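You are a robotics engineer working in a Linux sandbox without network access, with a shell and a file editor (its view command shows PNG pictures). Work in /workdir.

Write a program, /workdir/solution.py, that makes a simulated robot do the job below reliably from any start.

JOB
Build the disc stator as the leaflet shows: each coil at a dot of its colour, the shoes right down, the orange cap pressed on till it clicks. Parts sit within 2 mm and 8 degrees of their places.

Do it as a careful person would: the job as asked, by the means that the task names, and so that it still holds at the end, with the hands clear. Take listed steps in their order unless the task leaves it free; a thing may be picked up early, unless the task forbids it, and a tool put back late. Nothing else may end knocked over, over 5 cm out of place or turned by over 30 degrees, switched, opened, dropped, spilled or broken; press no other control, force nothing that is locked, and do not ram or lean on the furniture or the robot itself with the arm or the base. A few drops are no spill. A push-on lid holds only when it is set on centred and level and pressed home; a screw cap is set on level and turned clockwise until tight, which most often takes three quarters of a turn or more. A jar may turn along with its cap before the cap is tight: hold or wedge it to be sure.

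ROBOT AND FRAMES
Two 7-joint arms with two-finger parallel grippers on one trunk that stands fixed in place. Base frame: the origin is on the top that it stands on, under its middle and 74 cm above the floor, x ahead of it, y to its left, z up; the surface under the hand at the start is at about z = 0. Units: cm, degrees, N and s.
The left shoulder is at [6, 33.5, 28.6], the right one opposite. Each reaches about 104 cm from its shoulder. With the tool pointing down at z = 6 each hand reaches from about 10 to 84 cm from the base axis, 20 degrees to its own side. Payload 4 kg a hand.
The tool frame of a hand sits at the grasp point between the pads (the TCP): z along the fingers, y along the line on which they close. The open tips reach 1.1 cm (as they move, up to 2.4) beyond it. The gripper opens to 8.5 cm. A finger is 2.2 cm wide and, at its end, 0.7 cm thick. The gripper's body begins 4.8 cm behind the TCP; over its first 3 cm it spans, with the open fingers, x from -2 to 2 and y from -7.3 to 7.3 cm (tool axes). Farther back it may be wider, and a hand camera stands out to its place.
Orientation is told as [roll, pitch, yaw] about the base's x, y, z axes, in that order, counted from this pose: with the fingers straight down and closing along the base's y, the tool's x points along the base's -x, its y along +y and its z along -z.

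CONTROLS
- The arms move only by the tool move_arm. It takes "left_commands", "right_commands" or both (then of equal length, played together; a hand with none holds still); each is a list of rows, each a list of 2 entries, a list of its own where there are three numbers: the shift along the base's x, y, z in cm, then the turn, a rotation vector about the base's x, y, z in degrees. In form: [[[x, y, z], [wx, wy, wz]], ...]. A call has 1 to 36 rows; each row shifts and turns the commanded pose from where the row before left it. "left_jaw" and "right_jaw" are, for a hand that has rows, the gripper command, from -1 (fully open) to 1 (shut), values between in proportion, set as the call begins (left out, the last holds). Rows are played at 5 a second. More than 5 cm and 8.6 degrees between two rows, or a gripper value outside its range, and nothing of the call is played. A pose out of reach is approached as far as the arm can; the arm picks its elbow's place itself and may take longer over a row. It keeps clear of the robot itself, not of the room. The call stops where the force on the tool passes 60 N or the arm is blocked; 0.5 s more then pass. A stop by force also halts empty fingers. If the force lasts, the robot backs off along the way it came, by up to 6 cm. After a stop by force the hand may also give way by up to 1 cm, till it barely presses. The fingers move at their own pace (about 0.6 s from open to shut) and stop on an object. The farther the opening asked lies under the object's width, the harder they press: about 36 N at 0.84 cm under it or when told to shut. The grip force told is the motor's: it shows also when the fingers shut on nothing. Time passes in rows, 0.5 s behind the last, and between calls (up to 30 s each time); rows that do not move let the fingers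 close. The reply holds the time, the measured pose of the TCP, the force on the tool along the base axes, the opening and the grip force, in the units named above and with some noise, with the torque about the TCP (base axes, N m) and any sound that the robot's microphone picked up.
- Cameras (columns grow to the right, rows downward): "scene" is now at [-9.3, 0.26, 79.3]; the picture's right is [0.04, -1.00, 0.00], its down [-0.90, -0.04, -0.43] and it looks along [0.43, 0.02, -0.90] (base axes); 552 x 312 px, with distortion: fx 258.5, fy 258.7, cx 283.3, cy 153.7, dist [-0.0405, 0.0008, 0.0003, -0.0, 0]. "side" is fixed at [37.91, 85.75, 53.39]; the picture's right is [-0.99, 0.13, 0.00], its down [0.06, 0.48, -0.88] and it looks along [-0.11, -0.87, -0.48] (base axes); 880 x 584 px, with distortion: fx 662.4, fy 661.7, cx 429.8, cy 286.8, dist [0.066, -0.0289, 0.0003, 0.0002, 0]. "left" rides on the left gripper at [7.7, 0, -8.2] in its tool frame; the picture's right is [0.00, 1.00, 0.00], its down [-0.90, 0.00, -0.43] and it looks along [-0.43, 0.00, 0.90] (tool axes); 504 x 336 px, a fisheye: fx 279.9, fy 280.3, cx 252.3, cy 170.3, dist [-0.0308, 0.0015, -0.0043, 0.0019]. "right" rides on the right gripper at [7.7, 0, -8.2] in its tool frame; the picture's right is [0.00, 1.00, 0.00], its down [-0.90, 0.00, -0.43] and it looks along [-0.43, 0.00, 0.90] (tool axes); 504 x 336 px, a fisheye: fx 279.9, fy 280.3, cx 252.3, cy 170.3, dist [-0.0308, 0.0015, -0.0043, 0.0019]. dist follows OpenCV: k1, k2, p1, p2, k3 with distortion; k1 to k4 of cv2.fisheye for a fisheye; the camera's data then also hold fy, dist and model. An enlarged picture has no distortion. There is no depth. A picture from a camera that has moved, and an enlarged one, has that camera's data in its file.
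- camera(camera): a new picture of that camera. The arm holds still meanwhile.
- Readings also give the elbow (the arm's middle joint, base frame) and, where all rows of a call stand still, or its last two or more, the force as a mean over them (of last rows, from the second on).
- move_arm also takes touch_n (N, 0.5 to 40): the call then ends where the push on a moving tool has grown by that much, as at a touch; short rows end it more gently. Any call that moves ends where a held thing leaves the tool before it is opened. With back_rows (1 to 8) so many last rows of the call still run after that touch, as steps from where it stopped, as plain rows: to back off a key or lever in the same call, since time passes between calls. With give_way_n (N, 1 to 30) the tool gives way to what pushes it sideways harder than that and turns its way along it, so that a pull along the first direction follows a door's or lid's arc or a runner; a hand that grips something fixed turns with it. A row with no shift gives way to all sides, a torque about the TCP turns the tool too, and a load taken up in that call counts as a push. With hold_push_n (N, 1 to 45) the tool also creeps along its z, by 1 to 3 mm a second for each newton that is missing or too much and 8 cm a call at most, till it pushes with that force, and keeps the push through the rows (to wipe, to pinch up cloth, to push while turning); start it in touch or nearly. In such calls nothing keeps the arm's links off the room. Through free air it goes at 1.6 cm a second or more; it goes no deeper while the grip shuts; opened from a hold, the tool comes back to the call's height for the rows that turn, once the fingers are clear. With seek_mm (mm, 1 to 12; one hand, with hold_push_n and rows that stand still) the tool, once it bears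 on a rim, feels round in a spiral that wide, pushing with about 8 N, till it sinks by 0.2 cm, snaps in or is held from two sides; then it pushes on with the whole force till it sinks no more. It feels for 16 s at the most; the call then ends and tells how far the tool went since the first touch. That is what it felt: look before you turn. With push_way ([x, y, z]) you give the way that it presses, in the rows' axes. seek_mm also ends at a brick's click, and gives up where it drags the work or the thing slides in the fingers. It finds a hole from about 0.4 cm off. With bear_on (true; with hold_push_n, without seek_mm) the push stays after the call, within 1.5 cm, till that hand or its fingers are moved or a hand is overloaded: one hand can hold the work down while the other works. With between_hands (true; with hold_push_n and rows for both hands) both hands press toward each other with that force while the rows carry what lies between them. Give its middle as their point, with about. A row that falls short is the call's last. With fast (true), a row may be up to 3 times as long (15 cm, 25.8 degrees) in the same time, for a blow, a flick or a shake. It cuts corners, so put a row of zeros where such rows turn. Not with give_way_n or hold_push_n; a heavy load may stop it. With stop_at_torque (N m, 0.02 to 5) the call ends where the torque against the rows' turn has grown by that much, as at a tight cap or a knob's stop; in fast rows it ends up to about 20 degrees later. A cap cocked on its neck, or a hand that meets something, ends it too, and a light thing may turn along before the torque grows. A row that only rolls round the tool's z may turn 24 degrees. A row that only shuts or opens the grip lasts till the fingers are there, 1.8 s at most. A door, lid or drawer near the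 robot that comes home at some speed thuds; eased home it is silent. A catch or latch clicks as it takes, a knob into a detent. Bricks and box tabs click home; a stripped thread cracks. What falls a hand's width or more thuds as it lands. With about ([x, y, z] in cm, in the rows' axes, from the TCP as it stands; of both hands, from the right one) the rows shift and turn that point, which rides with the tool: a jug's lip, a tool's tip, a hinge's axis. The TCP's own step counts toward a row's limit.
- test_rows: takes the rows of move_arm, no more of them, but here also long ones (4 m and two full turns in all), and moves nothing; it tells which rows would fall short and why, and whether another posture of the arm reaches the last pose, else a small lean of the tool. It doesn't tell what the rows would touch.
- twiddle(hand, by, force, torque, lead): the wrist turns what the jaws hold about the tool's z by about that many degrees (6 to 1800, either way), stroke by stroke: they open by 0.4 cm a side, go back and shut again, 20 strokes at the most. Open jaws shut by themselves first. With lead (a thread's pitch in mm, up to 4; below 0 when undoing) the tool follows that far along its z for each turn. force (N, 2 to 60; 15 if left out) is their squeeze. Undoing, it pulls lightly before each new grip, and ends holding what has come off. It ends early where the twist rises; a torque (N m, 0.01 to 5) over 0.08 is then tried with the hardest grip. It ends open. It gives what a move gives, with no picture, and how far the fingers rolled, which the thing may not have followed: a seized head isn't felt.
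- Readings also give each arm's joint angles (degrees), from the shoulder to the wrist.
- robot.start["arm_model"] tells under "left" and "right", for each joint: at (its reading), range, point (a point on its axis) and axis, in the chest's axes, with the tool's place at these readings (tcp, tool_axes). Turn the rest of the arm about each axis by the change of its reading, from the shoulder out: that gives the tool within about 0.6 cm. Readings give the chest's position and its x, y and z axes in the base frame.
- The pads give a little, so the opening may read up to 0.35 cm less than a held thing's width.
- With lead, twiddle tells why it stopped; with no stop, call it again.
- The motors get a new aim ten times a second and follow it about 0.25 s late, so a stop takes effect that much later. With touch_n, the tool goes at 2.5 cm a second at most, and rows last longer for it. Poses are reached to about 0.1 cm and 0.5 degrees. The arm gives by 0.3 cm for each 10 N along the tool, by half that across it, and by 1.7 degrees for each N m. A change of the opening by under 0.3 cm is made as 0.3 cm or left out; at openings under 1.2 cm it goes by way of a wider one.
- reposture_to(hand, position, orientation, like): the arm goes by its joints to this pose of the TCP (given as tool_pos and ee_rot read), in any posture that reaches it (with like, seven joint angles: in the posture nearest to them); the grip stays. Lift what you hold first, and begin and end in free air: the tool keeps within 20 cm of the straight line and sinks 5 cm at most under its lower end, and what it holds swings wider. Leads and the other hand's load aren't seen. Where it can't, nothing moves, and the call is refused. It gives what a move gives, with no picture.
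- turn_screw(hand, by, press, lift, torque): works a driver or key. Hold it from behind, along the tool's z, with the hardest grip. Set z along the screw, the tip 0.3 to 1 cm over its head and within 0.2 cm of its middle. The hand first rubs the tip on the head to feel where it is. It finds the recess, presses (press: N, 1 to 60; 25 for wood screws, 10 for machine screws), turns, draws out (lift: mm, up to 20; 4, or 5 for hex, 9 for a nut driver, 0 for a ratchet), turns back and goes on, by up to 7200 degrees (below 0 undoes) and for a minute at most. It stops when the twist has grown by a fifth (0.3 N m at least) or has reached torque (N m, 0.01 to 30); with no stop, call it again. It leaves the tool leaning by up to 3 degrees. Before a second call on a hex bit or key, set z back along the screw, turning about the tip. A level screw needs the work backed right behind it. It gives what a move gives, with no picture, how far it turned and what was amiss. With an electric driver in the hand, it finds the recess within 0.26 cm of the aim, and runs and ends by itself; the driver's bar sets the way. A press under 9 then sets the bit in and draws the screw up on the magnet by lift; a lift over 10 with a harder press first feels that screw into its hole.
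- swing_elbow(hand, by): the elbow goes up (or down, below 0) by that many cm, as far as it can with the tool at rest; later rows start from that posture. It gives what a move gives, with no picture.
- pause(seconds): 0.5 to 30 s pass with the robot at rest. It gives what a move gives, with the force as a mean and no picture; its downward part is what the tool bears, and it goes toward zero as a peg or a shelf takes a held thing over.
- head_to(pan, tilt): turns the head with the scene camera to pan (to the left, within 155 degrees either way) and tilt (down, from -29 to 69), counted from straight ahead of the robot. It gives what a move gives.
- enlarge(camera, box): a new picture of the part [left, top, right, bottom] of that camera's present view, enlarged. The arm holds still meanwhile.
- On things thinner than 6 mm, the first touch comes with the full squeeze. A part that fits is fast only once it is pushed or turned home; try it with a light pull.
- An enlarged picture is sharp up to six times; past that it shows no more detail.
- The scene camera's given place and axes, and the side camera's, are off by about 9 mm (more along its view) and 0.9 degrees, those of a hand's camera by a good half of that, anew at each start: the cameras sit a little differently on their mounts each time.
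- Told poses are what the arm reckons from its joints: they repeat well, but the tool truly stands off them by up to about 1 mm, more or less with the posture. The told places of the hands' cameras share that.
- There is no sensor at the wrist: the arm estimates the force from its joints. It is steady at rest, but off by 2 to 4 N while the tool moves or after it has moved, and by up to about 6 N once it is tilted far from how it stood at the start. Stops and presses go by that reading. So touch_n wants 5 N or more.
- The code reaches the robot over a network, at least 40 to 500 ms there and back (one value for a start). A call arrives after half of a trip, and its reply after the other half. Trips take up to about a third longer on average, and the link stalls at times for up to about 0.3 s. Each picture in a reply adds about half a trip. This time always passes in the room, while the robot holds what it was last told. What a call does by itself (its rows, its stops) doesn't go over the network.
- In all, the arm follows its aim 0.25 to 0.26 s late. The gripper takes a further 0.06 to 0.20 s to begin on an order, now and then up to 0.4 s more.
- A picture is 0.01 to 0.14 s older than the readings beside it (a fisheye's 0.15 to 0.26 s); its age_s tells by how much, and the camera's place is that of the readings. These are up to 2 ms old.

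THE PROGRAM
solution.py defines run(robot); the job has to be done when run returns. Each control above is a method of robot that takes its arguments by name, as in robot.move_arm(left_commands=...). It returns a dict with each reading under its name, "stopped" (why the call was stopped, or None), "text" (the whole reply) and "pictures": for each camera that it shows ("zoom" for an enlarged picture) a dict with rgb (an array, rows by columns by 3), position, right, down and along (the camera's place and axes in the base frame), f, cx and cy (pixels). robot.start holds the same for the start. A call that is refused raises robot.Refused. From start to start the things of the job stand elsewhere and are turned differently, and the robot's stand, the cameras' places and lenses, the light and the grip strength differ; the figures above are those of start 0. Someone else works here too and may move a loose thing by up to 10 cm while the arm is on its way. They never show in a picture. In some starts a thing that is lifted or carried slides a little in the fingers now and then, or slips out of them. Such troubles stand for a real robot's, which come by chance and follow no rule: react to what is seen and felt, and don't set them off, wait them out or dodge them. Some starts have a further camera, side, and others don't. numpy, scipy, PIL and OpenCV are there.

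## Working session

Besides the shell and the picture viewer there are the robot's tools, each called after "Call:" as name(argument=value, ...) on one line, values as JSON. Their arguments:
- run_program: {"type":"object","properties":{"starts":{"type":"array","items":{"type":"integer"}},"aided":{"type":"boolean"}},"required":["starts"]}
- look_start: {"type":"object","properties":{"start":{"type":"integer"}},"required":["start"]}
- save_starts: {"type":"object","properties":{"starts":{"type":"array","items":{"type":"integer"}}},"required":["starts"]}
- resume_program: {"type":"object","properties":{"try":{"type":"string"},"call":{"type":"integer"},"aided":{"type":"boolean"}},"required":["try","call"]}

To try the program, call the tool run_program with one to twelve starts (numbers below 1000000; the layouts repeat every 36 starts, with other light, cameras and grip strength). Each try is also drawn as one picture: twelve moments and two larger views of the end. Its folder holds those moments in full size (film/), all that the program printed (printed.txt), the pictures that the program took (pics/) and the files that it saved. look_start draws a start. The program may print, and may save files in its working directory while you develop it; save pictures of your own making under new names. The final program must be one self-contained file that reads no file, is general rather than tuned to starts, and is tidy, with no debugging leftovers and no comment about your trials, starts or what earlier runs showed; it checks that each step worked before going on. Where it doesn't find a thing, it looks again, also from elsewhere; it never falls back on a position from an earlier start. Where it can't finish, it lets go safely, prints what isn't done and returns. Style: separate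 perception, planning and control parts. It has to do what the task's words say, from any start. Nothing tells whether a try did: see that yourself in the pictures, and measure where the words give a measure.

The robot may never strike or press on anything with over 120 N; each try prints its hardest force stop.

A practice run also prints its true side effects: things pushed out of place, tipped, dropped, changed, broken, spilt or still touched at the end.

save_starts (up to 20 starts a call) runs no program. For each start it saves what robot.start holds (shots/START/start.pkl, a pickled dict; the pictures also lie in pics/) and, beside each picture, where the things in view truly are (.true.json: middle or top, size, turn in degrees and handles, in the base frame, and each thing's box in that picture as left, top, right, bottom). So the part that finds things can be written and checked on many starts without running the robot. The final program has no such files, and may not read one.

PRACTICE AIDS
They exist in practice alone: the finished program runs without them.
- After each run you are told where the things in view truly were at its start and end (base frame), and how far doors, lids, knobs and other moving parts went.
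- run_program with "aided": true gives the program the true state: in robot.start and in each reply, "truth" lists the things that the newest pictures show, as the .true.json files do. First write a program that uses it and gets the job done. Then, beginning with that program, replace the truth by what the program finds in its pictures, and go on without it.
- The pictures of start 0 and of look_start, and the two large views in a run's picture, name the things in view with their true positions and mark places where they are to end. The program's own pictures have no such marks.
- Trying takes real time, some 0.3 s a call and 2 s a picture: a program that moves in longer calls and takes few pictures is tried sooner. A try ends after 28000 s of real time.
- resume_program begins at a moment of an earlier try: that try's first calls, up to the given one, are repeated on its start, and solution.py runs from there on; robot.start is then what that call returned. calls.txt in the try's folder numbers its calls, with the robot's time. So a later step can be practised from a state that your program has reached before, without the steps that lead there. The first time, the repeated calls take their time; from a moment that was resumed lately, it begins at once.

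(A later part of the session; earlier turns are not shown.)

Call:
run_program(starts=[13,11,10,23,24,6,8,14,16,18,21,112], aided=true)

```text
start 13: the program ran to its end; ended at 1139 s after 422 calls; force stops 0; side effects: none; picture: runs/021_start13/film.png
truly, at the start (base frame, cm): insulating disc middle [40.0, 38.5, 0.7], turned -73.0 degrees; red coil middle [9.1, 8.3, 1.1], turned -38.0 degrees; pole shoe middle [30.6, 55.0, 1.3], turned 0.0 degrees; yellow coil middle [18.7, -0.6, 1.1], turned 0.0 degrees; pole shoe middle [30.6, 49.5, 1.3], turned 0.0 degrees; blue coil middle [12.9, -0.6, 1.1], turned 78.0 degrees; pole shoe middle [30.6, 44.0, 1.3], turned 0.0 degrees; red coil middle [40.3, -8.8, 1.1], turned -57.0 degrees; pole shoe middle [7.8, 56.4, 0.9], turned -28.0 degrees; yellow coil middle [28.9, -11.1, 1.1], turned -144.0 degrees; pole shoe middle [24.6, 49.5, 1.3], turned 0.0 degrees; blue coil middle [38.1, 9.7, 1.1], turned 41.0 degrees; pole shoe middle [24.6, 44.0, 1.3], turned 0.0 degrees; connection ring middle [42.1, 21.0, 0.7], turned 80.0 degrees; lock cap middle [44.5, -0.5, 0.8], turned 92.0 degrees; toothed stator yoke middle [29.2, 22.0, 3.0], turned -90.0 degrees
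truly, at the end (base frame, cm): insulating disc middle [29.0, 22.0, 2.1], turned -89.0 degrees; red coil middle [29.0, 26.2, 2.8], turned 90.0 degrees; pole shoe middle [32.7, 19.9, 3.7], turned -29.0 degrees; yellow coil middle [25.4, 24.0, 2.8], turned 151.0 degrees; pole shoe middle [32.7, 24.1, 3.7], turned 30.0 degrees; blue coil middle [25.4, 19.8, 2.8], turned -149.0 degrees; pole shoe middle [25.4, 19.8, 3.7], turned -149.0 degrees; red coil middle [29.1, 17.8, 2.8], turned -89.0 degrees; pole shoe middle [25.4, 24.0, 3.7], turned 150.0 degrees; yellow coil middle [32.7, 19.9, 2.8], turned -27.0 degrees; pole shoe middle [29.1, 17.8, 3.7], turned -89.0 degrees; blue coil middle [32.6, 24.2, 2.8], turned 31.0 degrees; pole shoe middle [29.0, 26.2, 3.7], turned 90.0 degrees; connection ring middle [29.0, 22.0, 3.5], turned 112.0 degrees; lock cap middle [29.1, 22.0, 4.9], turned 123.0 degrees; rotor shaft middle [25.5, -84.3, 4.6], turned -90.0 degrees
614 Trying again: the pole shoe slipped out of the fingers.
912 Trying again: the pole shoe does not lie as it seemed to.
933 Trying again: the pole shoe does not lie as it seemed to.
952 Trying again: the pole shoe does not lie as it seemed to.
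1139 The stator is built.

start 11: the program ran to its end; ended at 1034 s after 394 calls; force stops 0; side effects: none; picture: runs/021_start11/film.png
truly, at the start (base frame, cm): insulating disc middle [42.1, 33.9, 0.7], turned -75.0 degrees; red coil middle [14.6, 6.6, 1.1], turned -86.0 degrees; pole shoe middle [30.6, 50.0, 1.3], turned 0.0 degrees; yellow coil middle [12.8, -9.6, 1.1], turned -160.0 degrees; pole shoe middle [30.6, 44.5, 1.3], turned 0.0 degrees; blue coil middle [20.7, -16.9, 1.1], turned -174.0 degrees; pole shoe middle [30.6, 39.0, 1.3], turned 0.0 degrees; red coil middle [31.6, -14.9, 1.1], turned 10.0 degrees; pole shoe middle [6.7, 41.1, 0.9], turned -145.0 degrees; yellow coil middle [30.6, -26.9, 1.1], turned -146.0 degrees; pole shoe middle [24.6, 44.5, 1.3], turned 0.0 degrees; blue coil middle [23.7, -0.8, 1.1], turned 10.0 degrees; pole shoe middle [24.6, 39.0, 1.3], turned 0.0 degrees; connection ring middle [31.7, -6.0, 0.7], turned -150.0 degrees; lock cap middle [38.1, -9.4, 0.8], turned -8.0 degrees; toothed stator yoke middle [29.2, 17.0, 3.0], turned -90.0 degrees
truly, at the end (base frame, cm): insulating disc middle [29.2, 17.0, 2.1], turned -90.0 degrees; red coil middle [29.1, 21.2, 2.8], turned 90.0 degrees; pole shoe middle [32.8, 14.9, 3.7], turned -30.0 degrees; yellow coil middle [25.5, 19.1, 2.8], turned 150.0 degrees; pole shoe middle [32.8, 19.1, 3.7], turned 31.0 degrees; blue coil middle [32.8, 19.1, 2.8], turned 31.0 degrees; pole shoe middle [29.1, 12.8, 3.7], turned -89.0 degrees; red coil middle [29.1, 12.8, 2.8], turned -90.0 degrees; pole shoe middle [25.5, 14.9, 3.7], turned -150.0 degrees; yellow coil middle [32.8, 14.9, 2.8], turned -29.0 degrees; pole shoe middle [25.5, 19.1,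 3.7], turned 149.0 degrees; blue coil middle [25.5, 14.9, 2.8], turned -151.0 degrees; pole shoe middle [29.1, 21.2, 3.7], turned 91.0 degrees; connection ring middle [29.2, 17.0, 3.5], turned -116.0 degrees; lock cap middle [29.1, 17.0, 4.9], turned 22.0 degrees
756 Trying again: the pole shoe is not where it was.
849 Trying again: the pole shoe does not lie as it seemed to.
863 Trying again: the pole shoe is not where it was.
1033 The stator is built.

start 10: the program ran to its end; ended at 948 s after 439 calls; force stops 0; side effects: none; picture: runs/021_start10/film.png
truly, at the start (base frame, cm): insulating disc middle [39.7, 28.0, 0.7], turned -79.0 degrees; red coil middle [8.9, 2.7, 1.1], turned -29.0 degrees; pole shoe middle [30.6, 45.0, 1.3], turned 0.0 degrees; yellow coil middle [23.4, -3.1, 1.1], turned -155.0 degrees; pole shoe middle [30.6, 39.5, 1.3], turned 0.0 degrees; blue coil middle [10.6, -22.0, 1.1], turned 41.0 degrees; pole shoe middle [30.6, 34.0, 1.3], turned 0.0 degrees; red coil middle [32.2, -15.8, 1.1], turned 23.0 degrees; pole shoe middle [11.8, 46.3, 0.9], turned -174.0 degrees; yellow coil middle [44.0, -29.6, 1.1], turned -166.0 degrees; pole shoe middle [24.6, 39.5, 1.3], turned 0.0 degrees; blue coil middle [36.9, -4.2, 1.1], turned 4.0 degrees; pole shoe middle [24.6, 34.0, 1.3], turned 0.0 degrees; connection ring middle [10.5, -10.9, 0.7], turned 22.0 degrees; lock cap middle [39.7, -13.1, 0.8], turned -76.0 degrees; toothed stator yoke middle [29.2, 12.0, 3.0], turned -90.0 degrees
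truly, at the end (base frame, cm): insulating disc middle [29.1, 12.1, 2.1], turned -150.0 degrees; red coil middle [29.1, 16.3, 2.8], turned 90.0 degrees; pole shoe middle [32.7, 10.0, 3.7], turned -30.0 degrees; yellow coil middle [32.7, 10.0, 2.8], turned -29.0 degrees; pole shoe middle [25.4, 10.0, 3.7], turned -150.0 degrees; blue coil middle [25.4, 10.0, 2.8], turned -150.0 degrees; pole shoe middle [32.7, 14.2, 3.7], turned 30.0 degrees; red coil middle [29.1, 7.9, 2.8], turned -90.0 degrees; pole shoe middle [25.4, 14.2, 3.7], turned 150.0 degrees; yellow coil middle [25.4, 14.2, 2.8], turned 150.0 degrees; pole shoe middle [29.1, 7.9, 3.7], turned -90.0 degrees; blue coil middle [32.7, 14.2, 2.8], turned 30.0 degrees; pole shoe middle [29.1, 16.3, 3.7], turned 90.0 degrees; connection ring middle [29.1, 12.1, 3.5], turned 52.0 degrees; lock cap middle [29.1, 12.1, 4.9], turned -45.0 degrees
143 Trying again: the insulating disc does not lie as it seemed to.
147 Trying again: the insulating disc is not where it was.
744 Trying again: the pole shoe is not where it was.
948 The stator is built.

start 23: the program ran to its end; ended at 815 s after 352 calls; force stops 0; side effects: none; picture: runs/021_start23/film.png
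truly, at the start (base frame, cm): insulating disc middle [36.8, 6.8, 0.7], turned 16.0 degrees; red coil middle [69.9, -20.5, 1.1], turned 61.0 degrees; pole shoe middle [20.0, -4.4, 1.3], turned 90.0 degrees; yellow coil middle [76.7, -16.9, 1.1], turned -169.0 degrees; pole shoe middle [25.5, -4.4, 1.3], turned 90.0 degrees; blue coil middle [91.2, -23.7, 1.1], turned -80.0 degrees; pole shoe middle [31.0, -4.4, 1.3], turned 90.0 degrees; red coil middle [73.3, -6.6, 1.1], turned 134.0 degrees; pole shoe middle [11.1, -13.4, 0.9], turned -127.0 degrees; yellow coil middle [80.8, -4.8, 1.1], turned -19.0 degrees; pole shoe middle [25.5, -10.4, 1.3], turned 90.0 degrees; blue coil middle [64.8, 0.3, 1.1], turned 108.0 degrees; pole shoe middle [31.0, -10.4, 1.3], turned 90.0 degrees; connection ring middle [49.7, 10.9, 0.7], turned -49.0 degrees; lock cap middle [70.2, 10.6, 0.8], turned -74.0 degrees; leaflet middle [61.7, 26.0, 13.3], turned 1.0 degrees
truly, at the end (base frame, cm): insulating disc middle [52.9, -5.8, 2.1], turned 0.0 degrees; red coil middle [57.2, -5.8, 2.8], turned -1.0 degrees; pole shoe middle [50.8, -9.4, 3.7], turned -121.0 degrees; yellow coil middle [50.8, -9.4, 2.8], turned -121.0 degrees; pole shoe middle [48.8, -5.7, 3.7], turned 180.0 degrees; blue coil middle [55.0, -9.4, 2.8], turned -61.0 degrees; pole shoe middle [50.9, -2.2, 3.7], turned 118.0 degrees; red coil middle [48.8, -5.8, 2.8], turned 179.0 degrees; pole shoe middle [55.0, -9.5, 3.7], turned -60.0 degrees; yellow coil middle [55.1, -2.2, 2.8], turned 61.0 degrees; pole shoe middle [57.1, -5.8, 3.7], turned -1.0 degrees; blue coil middle [50.9, -2.1, 2.8], turned 120.0 degrees; pole shoe middle [55.1, -2.2, 3.7], turned 59.0 degrees; connection ring middle [53.0, -5.8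, 3.5], turned -50.0 degrees; lock cap middle [52.9, -5.8, 4.9], turned -74.0 degrees
152 Trying again: the blue coil does not lie as it seemed to.
157 Trying again: the blue coil is not where it was.
219 Trying again: the red coil slipped out of the fingers.
338 Trying again: the yellow coil slipped out of the fingers.
815 The stator is built.

start 24: the program ran to its end; ended at 806 s after 342 calls; force stops 0; side effects: none; picture: runs/021_start24/film.png
truly, at the start (base frame, cm): insulating disc middle [40.0, 28.5, 0.7], turned -73.0 degrees; red coil middle [26.3, -3.5, 1.1], turned 9.0 degrees; pole shoe middle [30.6, 45.0, 1.3], turned 0.0 degrees; yellow coil middle [23.1, -12.0, 1.1], turned 83.0 degrees; pole shoe middle [30.6, 39.5, 1.3], turned 0.0 degrees; blue coil middle [7.1, -13.0, 1.1], turned -84.0 degrees; pole shoe middle [30.6, 34.0, 1.3], turned 0.0 degrees; red coil middle [31.1, -14.7, 1.1], turned 9.0 degrees; pole shoe middle [24.4, 50.6, 0.9], turned 32.0 degrees; yellow coil middle [42.4, -12.8, 1.1], turned 167.0 degrees; pole shoe middle [24.6, 39.5, 1.3], turned 0.0 degrees; blue coil middle [41.7, 0.7, 1.1], turned 102.0 degrees; pole shoe middle [24.6, 34.0, 1.3], turned 0.0 degrees; connection ring middle [17.1, -4.9, 0.7], turned -118.0 degrees; lock cap middle [44.8, -5.1, 0.8], turned -106.0 degrees; toothed stator yoke middle [29.2, 12.0, 3.0], turned -90.0 degrees
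truly, at the end (base frame, cm): insulating disc middle [29.3, 11.9, 2.1], turned -89.0 degrees; red coil middle [29.2, 16.1, 2.8], turned 91.0 degrees; pole shoe middle [29.4, 7.7, 3.7], turned -88.0 degrees; yellow coil middle [33.0, 9.8, 2.8], turned -29.0 degrees; pole shoe middle [33.0, 9.9, 3.7], turned -29.0 degrees; blue coil middle [25.7, 9.7, 2.8], turned -148.0 degrees; pole shoe middle [32.9, 14.1, 3.7], turned 31.0 degrees; red coil middle [29.4, 7.7, 2.8], turned -89.0 degrees; pole shoe middle [25.7, 13.9, 3.7], turned 151.0 degrees; yellow coil middle [25.7, 13.9, 2.8], turned 151.0 degrees; pole shoe middle [25.7, 9.7, 3.7], turned -149.0 degrees; blue coil middle [32.9, 14.1, 2.8], turned 32.0 degrees; pole shoe middle [29.2, 16.1, 3.7], turned 92.0 degrees; connection ring middle [29.3, 11.9, 3.5], turned -86.0 degrees; lock cap middle [29.3, 11.9, 4.9], turned -75.0 degrees
806 The stator is built.

start 6: the program ran to its end; ended at 901 s after 446 calls; force stops 0; side effects: none; picture: runs/021_start6/film.png
truly, at the start (base frame, cm): insulating disc middle [40.0, 18.5, 0.7], turned -73.0 degrees; red coil middle [41.9, -9.7, 1.1], turned 116.0 degrees; pole shoe middle [30.6, 35.0, 1.3], turned 0.0 degrees; yellow coil middle [10.1, -20.8, 1.1], turned 147.0 degrees; pole shoe middle [30.6, 29.5, 1.3], turned 0.0 degrees; blue coil middle [13.2, -39.4, 1.1], turned 51.0 degrees; pole shoe middle [30.6, 24.0, 1.3], turned 0.0 degrees; red coil middle [33.5, -25.7, 1.1], turned 1.0 degrees; pole shoe middle [18.9, 34.1, 0.9], turned -139.0 degrees; yellow coil middle [40.1, -30.8, 1.1], turned 1.0 degrees; pole shoe middle [24.6, 29.5, 1.3], turned 0.0 degrees; blue coil middle [27.9, -16.1, 1.1], turned -143.0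 degrees; pole shoe middle [24.6, 24.0, 1.3], turned 0.0 degrees; connection ring middle [17.1, -30.2, 0.7], turned 59.0 degrees; lock cap middle [40.6, -24.5, 0.8], turned 81.0 degrees; leaflet middle [60.4, -4.1, 13.3], turned -93.0 degrees
truly, at the end (base frame, cm): insulating disc middle [29.3, 1.8, 2.1], turned -90.0 degrees; red coil middle [29.3, 6.0, 2.8], turned 89.0 degrees; pole shoe middle [25.6, -0.3, 3.7], turned -150.0 degrees; yellow coil middle [25.7, 4.0, 2.8], turned 150.0 degrees; pole shoe middle [32.9, 4.0, 3.7], turned 30.0 degrees; blue coil middle [33.0, 3.9, 2.8], turned 29.0 degrees; pole shoe middle [29.3, 6.1, 3.7], turned 89.0 degrees; red coil middle [29.3, -2.3, 2.8], turned -91.0 degrees; pole shoe middle [25.7, 4.0, 3.7], turned 149.0 degrees; yellow coil middle [32.9, -0.3, 2.8], turned -29.0 degrees; pole shoe middle [32.9, -0.2, 3.7], turned -31.0 degrees; blue coil middle [25.6, -0.3, 2.8], turned -150.0 degrees; pole shoe middle [29.3, -2.4, 3.7], turned -90.0 degrees; connection ring middle [29.3, 1.9, 3.5], turned 128.0 degrees; lock cap middle [29.3, 1.8, 4.9], turned 111.0 degrees
901 The stator is built.

start 8: the program ran to its end; ended at 748 s after 340 calls; force stops 0; side effects: none; picture: runs/021_start8/film.png
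truly, at the start (base frame, cm): insulating disc middle [29.3, -1.1, 0.7], turned -28.0 degrees; red coil middle [25.3, -37.0, 1.1], turned -129.0 degrees; pole shoe middle [11.0, 4.0, 1.3], turned 45.0 degrees; yellow coil middle [41.6, -30.1, 1.1], turned -42.0 degrees; pole shoe middle [14.9, 0.1, 1.3], turned 45.0 degrees; blue coil middle [45.3, -39.3, 1.1], turned -141.0 degrees; pole shoe middle [18.8, -3.8, 1.3], turned 45.0 degrees; red coil middle [53.6, -43.8, 1.1], turned -6.0 degrees; pole shoe middle [4.1, -8.8, 0.9], turned 18.0 degrees; yellow coil middle [58.1, -48.9, 1.1], turned 26.0 degrees; pole shoe middle [10.7, -4.2, 1.3], turned 45.0 degrees; blue coil middle [50.1, -33.4, 1.1], turned -132.0 degrees; pole shoe middle [14.6, -8.1, 1.3], turned 45.0 degrees; connection ring middle [34.6, -51.2, 0.7], turned -49.0 degrees; lock cap middle [53.4, -28.6, 0.8], turned -93.0 degrees; leaflet middle [53.8, 2.5, 13.3], turned -48.0 degrees
truly, at the end (base frame, cm): insulating disc middle [33.4, -20.3, 2.1], turned -45.0 degrees; red coil middle [30.4, -17.4, 2.8], turned 135.0 degrees; pole shoe middle [36.3, -23.3, 3.7], turned -45.0 degrees; yellow coil middle [29.3, -21.5, 2.8], turned -165.0 degrees; pole shoe middle [37.4, -19.3, 3.7], turned 15.0 degrees; blue coil middle [32.3, -24.4, 2.8], turned -105.0 degrees; pole shoe middle [34.4, -16.3, 3.7], turned 75.0 degrees; red coil middle [36.3, -23.3, 2.8], turned -44.0 degrees; pole shoe middle [32.3, -24.4, 3.7], turned -105.0 degrees; yellow coil middle [37.4, -19.3, 2.8], turned 16.0 degrees; pole shoe middle [29.3, -21.5, 3.7], turned -165.0 degrees; blue coil middle [34.4, -16.3, 2.8], turned 76.0 degrees; pole shoe middle [30.4, -17.4, 3.7], turned 135.0 degrees; connection ring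 middle [33.3, -20.4, 3.5], turned 25.0 degrees; lock cap middle [33.4, -20.4, 4.9], turned -79.0 degrees
136 Trying again: the insulating disc does not lie as it seemed to.
139 Trying again: the insulating disc is not where it was.
748 The stator is built.

start 14: the program ran to its end; ended at 826 s after 352 calls; force stops 0; side effects: none; picture: runs/021_start14/film.png
truly, at the start (base frame, cm): insulating disc middle [42.1, 41.9, 0.7], turned -81.0 degrees; red coil middle [30.4, 8.2, 1.1], turned -149.0 degrees; pole shoe middle [30.6, 55.0, 1.3], turned 0.0 degrees; yellow coil middle [28.0, -4.6, 1.1], turned -11.0 degrees; pole shoe middle [30.6, 49.5, 1.3], turned 0.0 degrees; blue coil middle [12.6, -5.3, 1.1], turned 42.0 degrees; pole shoe middle [30.6, 44.0, 1.3], turned 0.0 degrees; red coil middle [40.7, -6.9, 1.1], turned -145.0 degrees; pole shoe middle [12.0, 48.7, 0.9], turned -138.0 degrees; yellow coil middle [28.3, -14.3, 1.1], turned 99.0 degrees; pole shoe middle [24.6, 49.5, 1.3], turned 0.0 degrees; blue coil middle [38.9, 9.2, 1.1], turned 66.0 degrees; pole shoe middle [24.6, 44.0, 1.3], turned 0.0 degrees; connection ring middle [46.7, 22.1, 0.7], turned 178.0 degrees; lock cap middle [55.2, -1.1, 0.8], turned -84.0 degrees; toothed stator yoke middle [29.2, 22.0, 3.0], turned -90.0 degrees
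truly, at the end (base frame, cm): insulating disc middle [29.3, 22.1, 2.1], turned -90.0 degrees; red coil middle [29.3, 26.4, 2.8], turned 90.0 degrees; pole shoe middle [32.9, 20.0, 3.7], turned -31.0 degrees; yellow coil middle [32.9, 20.0, 2.8], turned -31.0 degrees; pole shoe middle [32.9, 24.2, 3.7], turned 30.0 degrees; blue coil middle [25.7, 20.0, 2.8], turned -150.0 degrees; pole shoe middle [29.3, 26.3, 3.7], turned 90.0 degrees; red coil middle [29.3, 17.9, 2.8], turned -90.0 degrees; pole shoe middle [25.7, 24.3, 3.7], turned 150.0 degrees; yellow coil middle [25.7, 24.2, 2.8], turned 149.0 degrees; pole shoe middle [29.2, 17.9, 3.7], turned -90.0 degrees; blue coil middle [32.9, 24.2, 2.8], turned 30.0 degrees; pole shoe middle [25.6, 20.0, 3.7], turned -149.0 degrees; connection ring middle [29.3, 22.1, 3.5], turned -154.0 degrees; lock cap middle [29.3, 22.1, 4.9], turned -54.0 degrees; rotor shaft middle [25.5, -84.3, 4.6], turned -90.0 degrees
649 Trying again: the pole shoe is not where it was.
826 The stator is built.

start 16: the program ran to its end; ended at 952 s after 407 calls; force stops 0; side effects: none; picture: runs/021_start16/film.png
truly, at the start (base frame, cm): insulating disc middle [40.0, 33.5, 0.7], turned -73.0 degrees; red coil middle [11.9, 11.4, 1.1], turned 53.0 degrees; pole shoe middle [30.6, 50.0, 1.3], turned 0.0 degrees; yellow coil middle [20.1, 1.9, 1.1], turned -116.0 degrees; pole shoe middle [30.6, 44.5, 1.3], turned 0.0 degrees; blue coil middle [24.2, -7.0, 1.1], turned -8.0 degrees; pole shoe middle [30.6, 39.0, 1.3], turned 0.0 degrees; red coil middle [39.1, 4.7, 1.1], turned -23.0 degrees; pole shoe middle [15.9, 55.1, 0.9], turned 99.0 degrees; yellow coil middle [23.2, -13.7, 1.1], turned 99.0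 degrees; pole shoe middle [24.6, 44.5, 1.3], turned 0.0 degrees; blue coil middle [30.4, -1.1, 1.1], turned -115.0 degrees; pole shoe middle [24.6, 39.0, 1.3], turned 0.0 degrees; connection ring middle [32.0, -29.0, 0.7], turned -110.0 degrees; lock cap middle [30.2, -16.6, 0.8], turned 123.0 degrees; toothed stator yoke middle [29.2, 17.0, 3.0], turned -90.0 degrees
truly, at the end (base frame, cm): insulating disc middle [29.3, 17.1, 2.1], turned -90.0 degrees; red coil middle [29.3, 21.4, 2.8], turned 90.0 degrees; pole shoe middle [32.9, 15.0, 3.7], turned -30.0 degrees; yellow coil middle [25.6, 19.2, 2.8], turned 150.0 degrees; pole shoe middle [29.3, 13.0, 3.7], turned -90.0 degrees; blue coil middle [32.9, 19.2, 2.8], turned 29.0 degrees; pole shoe middle [32.9, 19.3, 3.7], turned 31.0 degrees; red coil middle [29.3, 12.9, 2.8], turned -90.0 degrees; pole shoe middle [25.7, 19.2, 3.7], turned 150.0 degrees; yellow coil middle [32.9, 15.0, 2.8], turned -30.0 degrees; pole shoe middle [25.6, 15.0, 3.7], turned -151.0 degrees; blue coil middle [25.6, 15.0, 2.8], turned -150.0 degrees; pole shoe middle [29.3, 21.4, 3.7], turned 90.0 degrees; connection ring middle [29.2, 17.1, 3.5], turned -81.0 degrees; lock cap middle [29.3, 17.1, 4.9], turned 154.0 degrees
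140 Trying again: the insulating disc does not lie as it seemed to.
144 Trying again: the insulating disc is not where it was.
515 Trying again: the pole shoe slipped out of the fingers.
616 Trying again: the pole shoe slipped out of the fingers.
766 Trying again: the pole shoe is not where it was.
952 The stator is built.

start 18: the program ran to its end; ended at 870 s after 400 calls; force stops 0; side effects: none; picture: runs/021_start18/film.png
truly, at the start (base frame, cm): insulating disc middle [40.0, 28.5, 0.7], turned -73.0 degrees; red coil middle [13.8, -10.9, 1.1], turned 44.0 degrees; pole shoe middle [30.6, 45.0, 1.3], turned 0.0 degrees; yellow coil middle [20.4, -2.1, 1.1], turned 20.0 degrees; pole shoe middle [30.6, 39.5, 1.3], turned 0.0 degrees; blue coil middle [22.0, -16.6, 1.1], turned 25.0 degrees; pole shoe middle [30.6, 34.0, 1.3], turned 0.0 degrees; red coil middle [31.9, -18.6, 1.1], turned 162.0 degrees; pole shoe middle [17.9, 52.6, 0.9], turned -145.0 degrees; yellow coil middle [47.1, -15.0, 1.1], turned 34.0 degrees; pole shoe middle [24.6, 39.5, 1.3], turned 0.0 degrees; blue coil middle [35.6, -5.5, 1.1], turned 134.0 degrees; pole shoe middle [24.6, 34.0, 1.3], turned 0.0 degrees; connection ring middle [42.5, -23.9, 0.7], turned -128.0 degrees; lock cap middle [38.3, -16.2, 0.8], turned -8.0 degrees; leaflet middle [60.1, 22.7, 13.3], turned -93.0 degrees
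truly, at the end (base frame, cm): insulating disc middle [29.1, 11.9, 2.1], turned -90.0 degrees; red coil middle [29.1, 16.1, 2.8], turned 90.0 degrees; pole shoe middle [25.5, 13.9, 3.7], turned 149.0 degrees; yellow coil middle [25.5, 14.0, 2.8], turned 151.0 degrees; pole shoe middle [32.7, 9.8, 3.7], turned -29.0 degrees; blue coil middle [25.5, 9.8, 2.8], turned -150.0 degrees; pole shoe middle [32.8, 14.0, 3.7], turned 30.0 degrees; red coil middle [29.2, 7.7, 2.8], turned -90.0 degrees; pole shoe middle [25.5, 9.8, 3.7], turned -150.0 degrees; yellow coil middle [32.8, 9.8, 2.8], turned -30.0 degrees; pole shoe middle [29.1, 7.6, 3.7], turned -90.0 degrees; blue coil middle [32.8, 14.0, 2.8], turned 30.0 degrees; pole shoe middle [29.1, 16.1, 3.7], turned 90.0 degrees; connection ring middle [29.1, 11.8, 3.5], turned -100.0 degrees; lock cap middle [29.1, 11.9, 4.9], turned 22.0 degrees
167 Trying again: the yellow coil slipped out of the fingers.
286 Trying again: the yellow coil slipped out of the fingers.
448 Trying again: the pole shoe could not be measured.
511 Trying again: the pole shoe slipped out of the fingers.
564 Trying again: the pole shoe slipped out of the fingers.
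870 The stator is built.

start 21: the program ran to its end; ended at 919 s after 394 calls; force stops 0; side effects: none; picture: runs/021_start21/film.png
truly, at the start (base frame, cm): insulating disc middle [40.0, 38.5, 0.7], turned -73.0 degrees; red coil middle [26.9, 6.4, 1.1], turned -157.0 degrees; pole shoe middle [45.6, 51.3, 0.9], turned 58.0 degrees; yellow coil middle [23.8, -3.7, 1.1], turned -89.0 degrees; pole shoe middle [30.6, 49.5, 1.3], turned 0.0 degrees; blue coil middle [14.2, -2.6, 1.1], turned 119.0 degrees; pole shoe middle [30.6, 44.0, 1.3], turned 0.0 degrees; red coil middle [32.5, -5.9, 1.1], turned 89.0 degrees; pole shoe middle [20.1, 62.0, 0.9], turned -17.0 degrees; yellow coil middle [22.9, -17.0, 1.1], turned -68.0 degrees; pole shoe middle [24.6, 49.5, 1.3], turned 0.0 degrees; blue coil middle [35.6, 3.6, 1.1], turned 24.0 degrees; pole shoe middle [24.6, 44.0, 1.3], turned 0.0 degrees; connection ring middle [43.7, 19.8, 0.7], turned -33.0 degrees; lock cap middle [46.3, 1.3, 0.8], turned 165.0 degrees; leaflet middle [61.4, 34.2, 13.3], turned -94.0 degrees
truly, at the end (base frame, cm): insulating disc middle [29.3, 22.0, 2.1], turned -90.0 degrees; red coil middle [29.2, 17.8, 2.8], turned -90.0 degrees; pole shoe middle [25.6, 24.1, 3.7], turned 150.0 degrees; yellow coil middle [32.9, 19.9, 2.8], turned -28.0 degrees; pole shoe middle [32.9, 24.1, 3.7], turned 30.0 degrees; blue coil middle [25.6, 19.9, 2.8], turned -149.0 degrees; pole shoe middle [25.6, 19.8, 3.7], turned -150.0 degrees; red coil middle [29.3, 26.2, 2.8], turned 90.0 degrees; pole shoe middle [32.9, 19.9, 3.7], turned -29.0 degrees; yellow coil middle [25.6, 24.1, 2.8], turned 150.0 degrees; pole shoe middle [29.3, 26.2, 3.7], turned 90.0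 degrees; blue coil middle [32.9, 24.1, 2.8], turned 30.0 degrees; pole shoe middle [29.3, 17.8, 3.7], turned -89.0 degrees; connection ring middle [29.3, 22.0, 3.5], turned -7.0 degrees; lock cap middle [29.2, 22.0, 4.9], turned -165.0 degrees; rotor shaft middle [25.5, -84.3, 4.6], turned -90.0 degrees
307 Trying again: the yellow coil does not lie as it seemed to.
312 Trying again: the yellow coil is not where it was.
470 Trying again: the pole shoe slipped out of the fingers.
697 Trying again: the pole shoe is not where it was.
919 The stator is built.

start 112: the program ran to its end; ended at 885 s after 376 calls; force stops 0; side effects: none; picture: runs/021_start112/film.png
truly, at the start (base frame, cm): insulating disc middle [36.5, 5.0, 0.7], turned 17.0 degrees; red coil middle [64.3, -18.4, 1.1], turned -64.0 degrees; pole shoe middle [20.0, -4.4, 1.3], turned 90.0 degrees; yellow coil middle [67.5, -10.4, 1.1], turned 39.0 degrees; pole shoe middle [25.5, -4.4, 1.3], turned 90.0 degrees; blue coil middle [85.8, -17.2, 1.1], turned -73.0 degrees; pole shoe middle [31.0, -4.4, 1.3], turned 90.0 degrees; red coil middle [72.3, -3.9, 1.1], turned 109.0 degrees; pole shoe middle [16.4, -15.1, 0.9], turned 123.0 degrees; yellow coil middle [84.6, -5.9, 1.1], turned -27.0 degrees; pole shoe middle [25.5, -10.4, 1.3], turned 90.0 degrees; blue coil middle [66.0, 0.1, 1.1], turned 101.0 degrees; pole shoe middle [31.0, -10.4, 1.3], turned 90.0 degrees; connection ring middle [56.4, 8.2, 0.7], turned -40.0 degrees; lock cap middle [66.9, 12.5, 0.8], turned -143.0 degrees; leaflet middle [58.5, 26.7, 13.3], turned 2.0 degrees
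truly, at the end (base frame, cm): insulating disc middle [52.9, -5.8, 2.1], turned -1.0 degrees; red coil middle [57.2, -5.9, 2.8], turned -2.0 degrees; pole shoe middle [55.1, -2.2, 3.7], turned 59.0 degrees; yellow coil middle [55.1, -2.2, 2.8], turned 59.0 degrees; pole shoe middle [48.7, -5.7, 3.7], turned 178.0 degrees; blue coil middle [55.0, -9.5, 2.8], turned -61.0 degrees; pole shoe middle [50.9, -2.1, 3.7], turned 119.0 degrees; red coil middle [48.8, -5.8, 2.8], turned 178.0 degrees; pole shoe middle [50.8, -9.4, 3.7], turned -120.0 degrees; yellow coil middle [50.8, -9.4, 2.8], turned -121.0 degrees; pole shoe middle [55.0, -9.5, 3.7], turned -62.0 degrees; blue coil middle [50.9, -2.2, 2.8], turned 119.0 degrees; pole shoe middle [57.1, -5.9, 3.7], turned -2.0 degrees; connection ring middle [52.9, -5.8, 3.5], turned -40.0 degrees; lock cap middle [52.9, -5.8, 4.9], turned -143.0 degrees
262 Trying again: the yellow coil slipped out of the fingers.
452 Trying again: the pole shoe slipped out of the fingers.
655 Trying again: the fingers did not shut on the pole shoe.
885 The stator is built.
```

```bash
cd /workdir; ls; wc -l src/*; cat build.sh; ls runs | tail -30
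```

```text
bak
build.sh
dev
lib_dev.py
pics
runs
shots
solution.py
src
start0
   102 src/s0_geometry.py
   306 src/s1_shapes.py
   328 src/s2_vision.py
   166 src/s3_finding.py
   391 src/s4_planning.py
   287 src/s5_control.py
    95 src/s6_bench.py
   284 src/s7_scout.py
   287 src/s8_job.py
  2246 total
#!/bin/bash
# build.sh        -> final solution.py ; build.sh dev [file...] -> with dev hooks appended
cd /workdir
cat src/s*.py > /tmp/sol.py
cp /tmp/sol.py dev/sol.py
if [ "$1" = dev ]; then shift; for f in "$@"; do printf '\n\n' >> /tmp/sol.py; cat dev/$f >> /tmp/sol.py; done; fi
cp /tmp/sol.py solution.py
015_start26
015_start29
015_start31
015_start5
016_start10
016_start13
016_start15
016_start19
016_start22
016_start23
016_start24
016_start3
016_start32
016_start34
016_start7
016_start9
017_start24
020_start24
021_start10
021_start11
021_start112
021_start13
021_start14
021_start16
021_start18
021_start21
021_start23
021_start24
021_start6
021_start8
```

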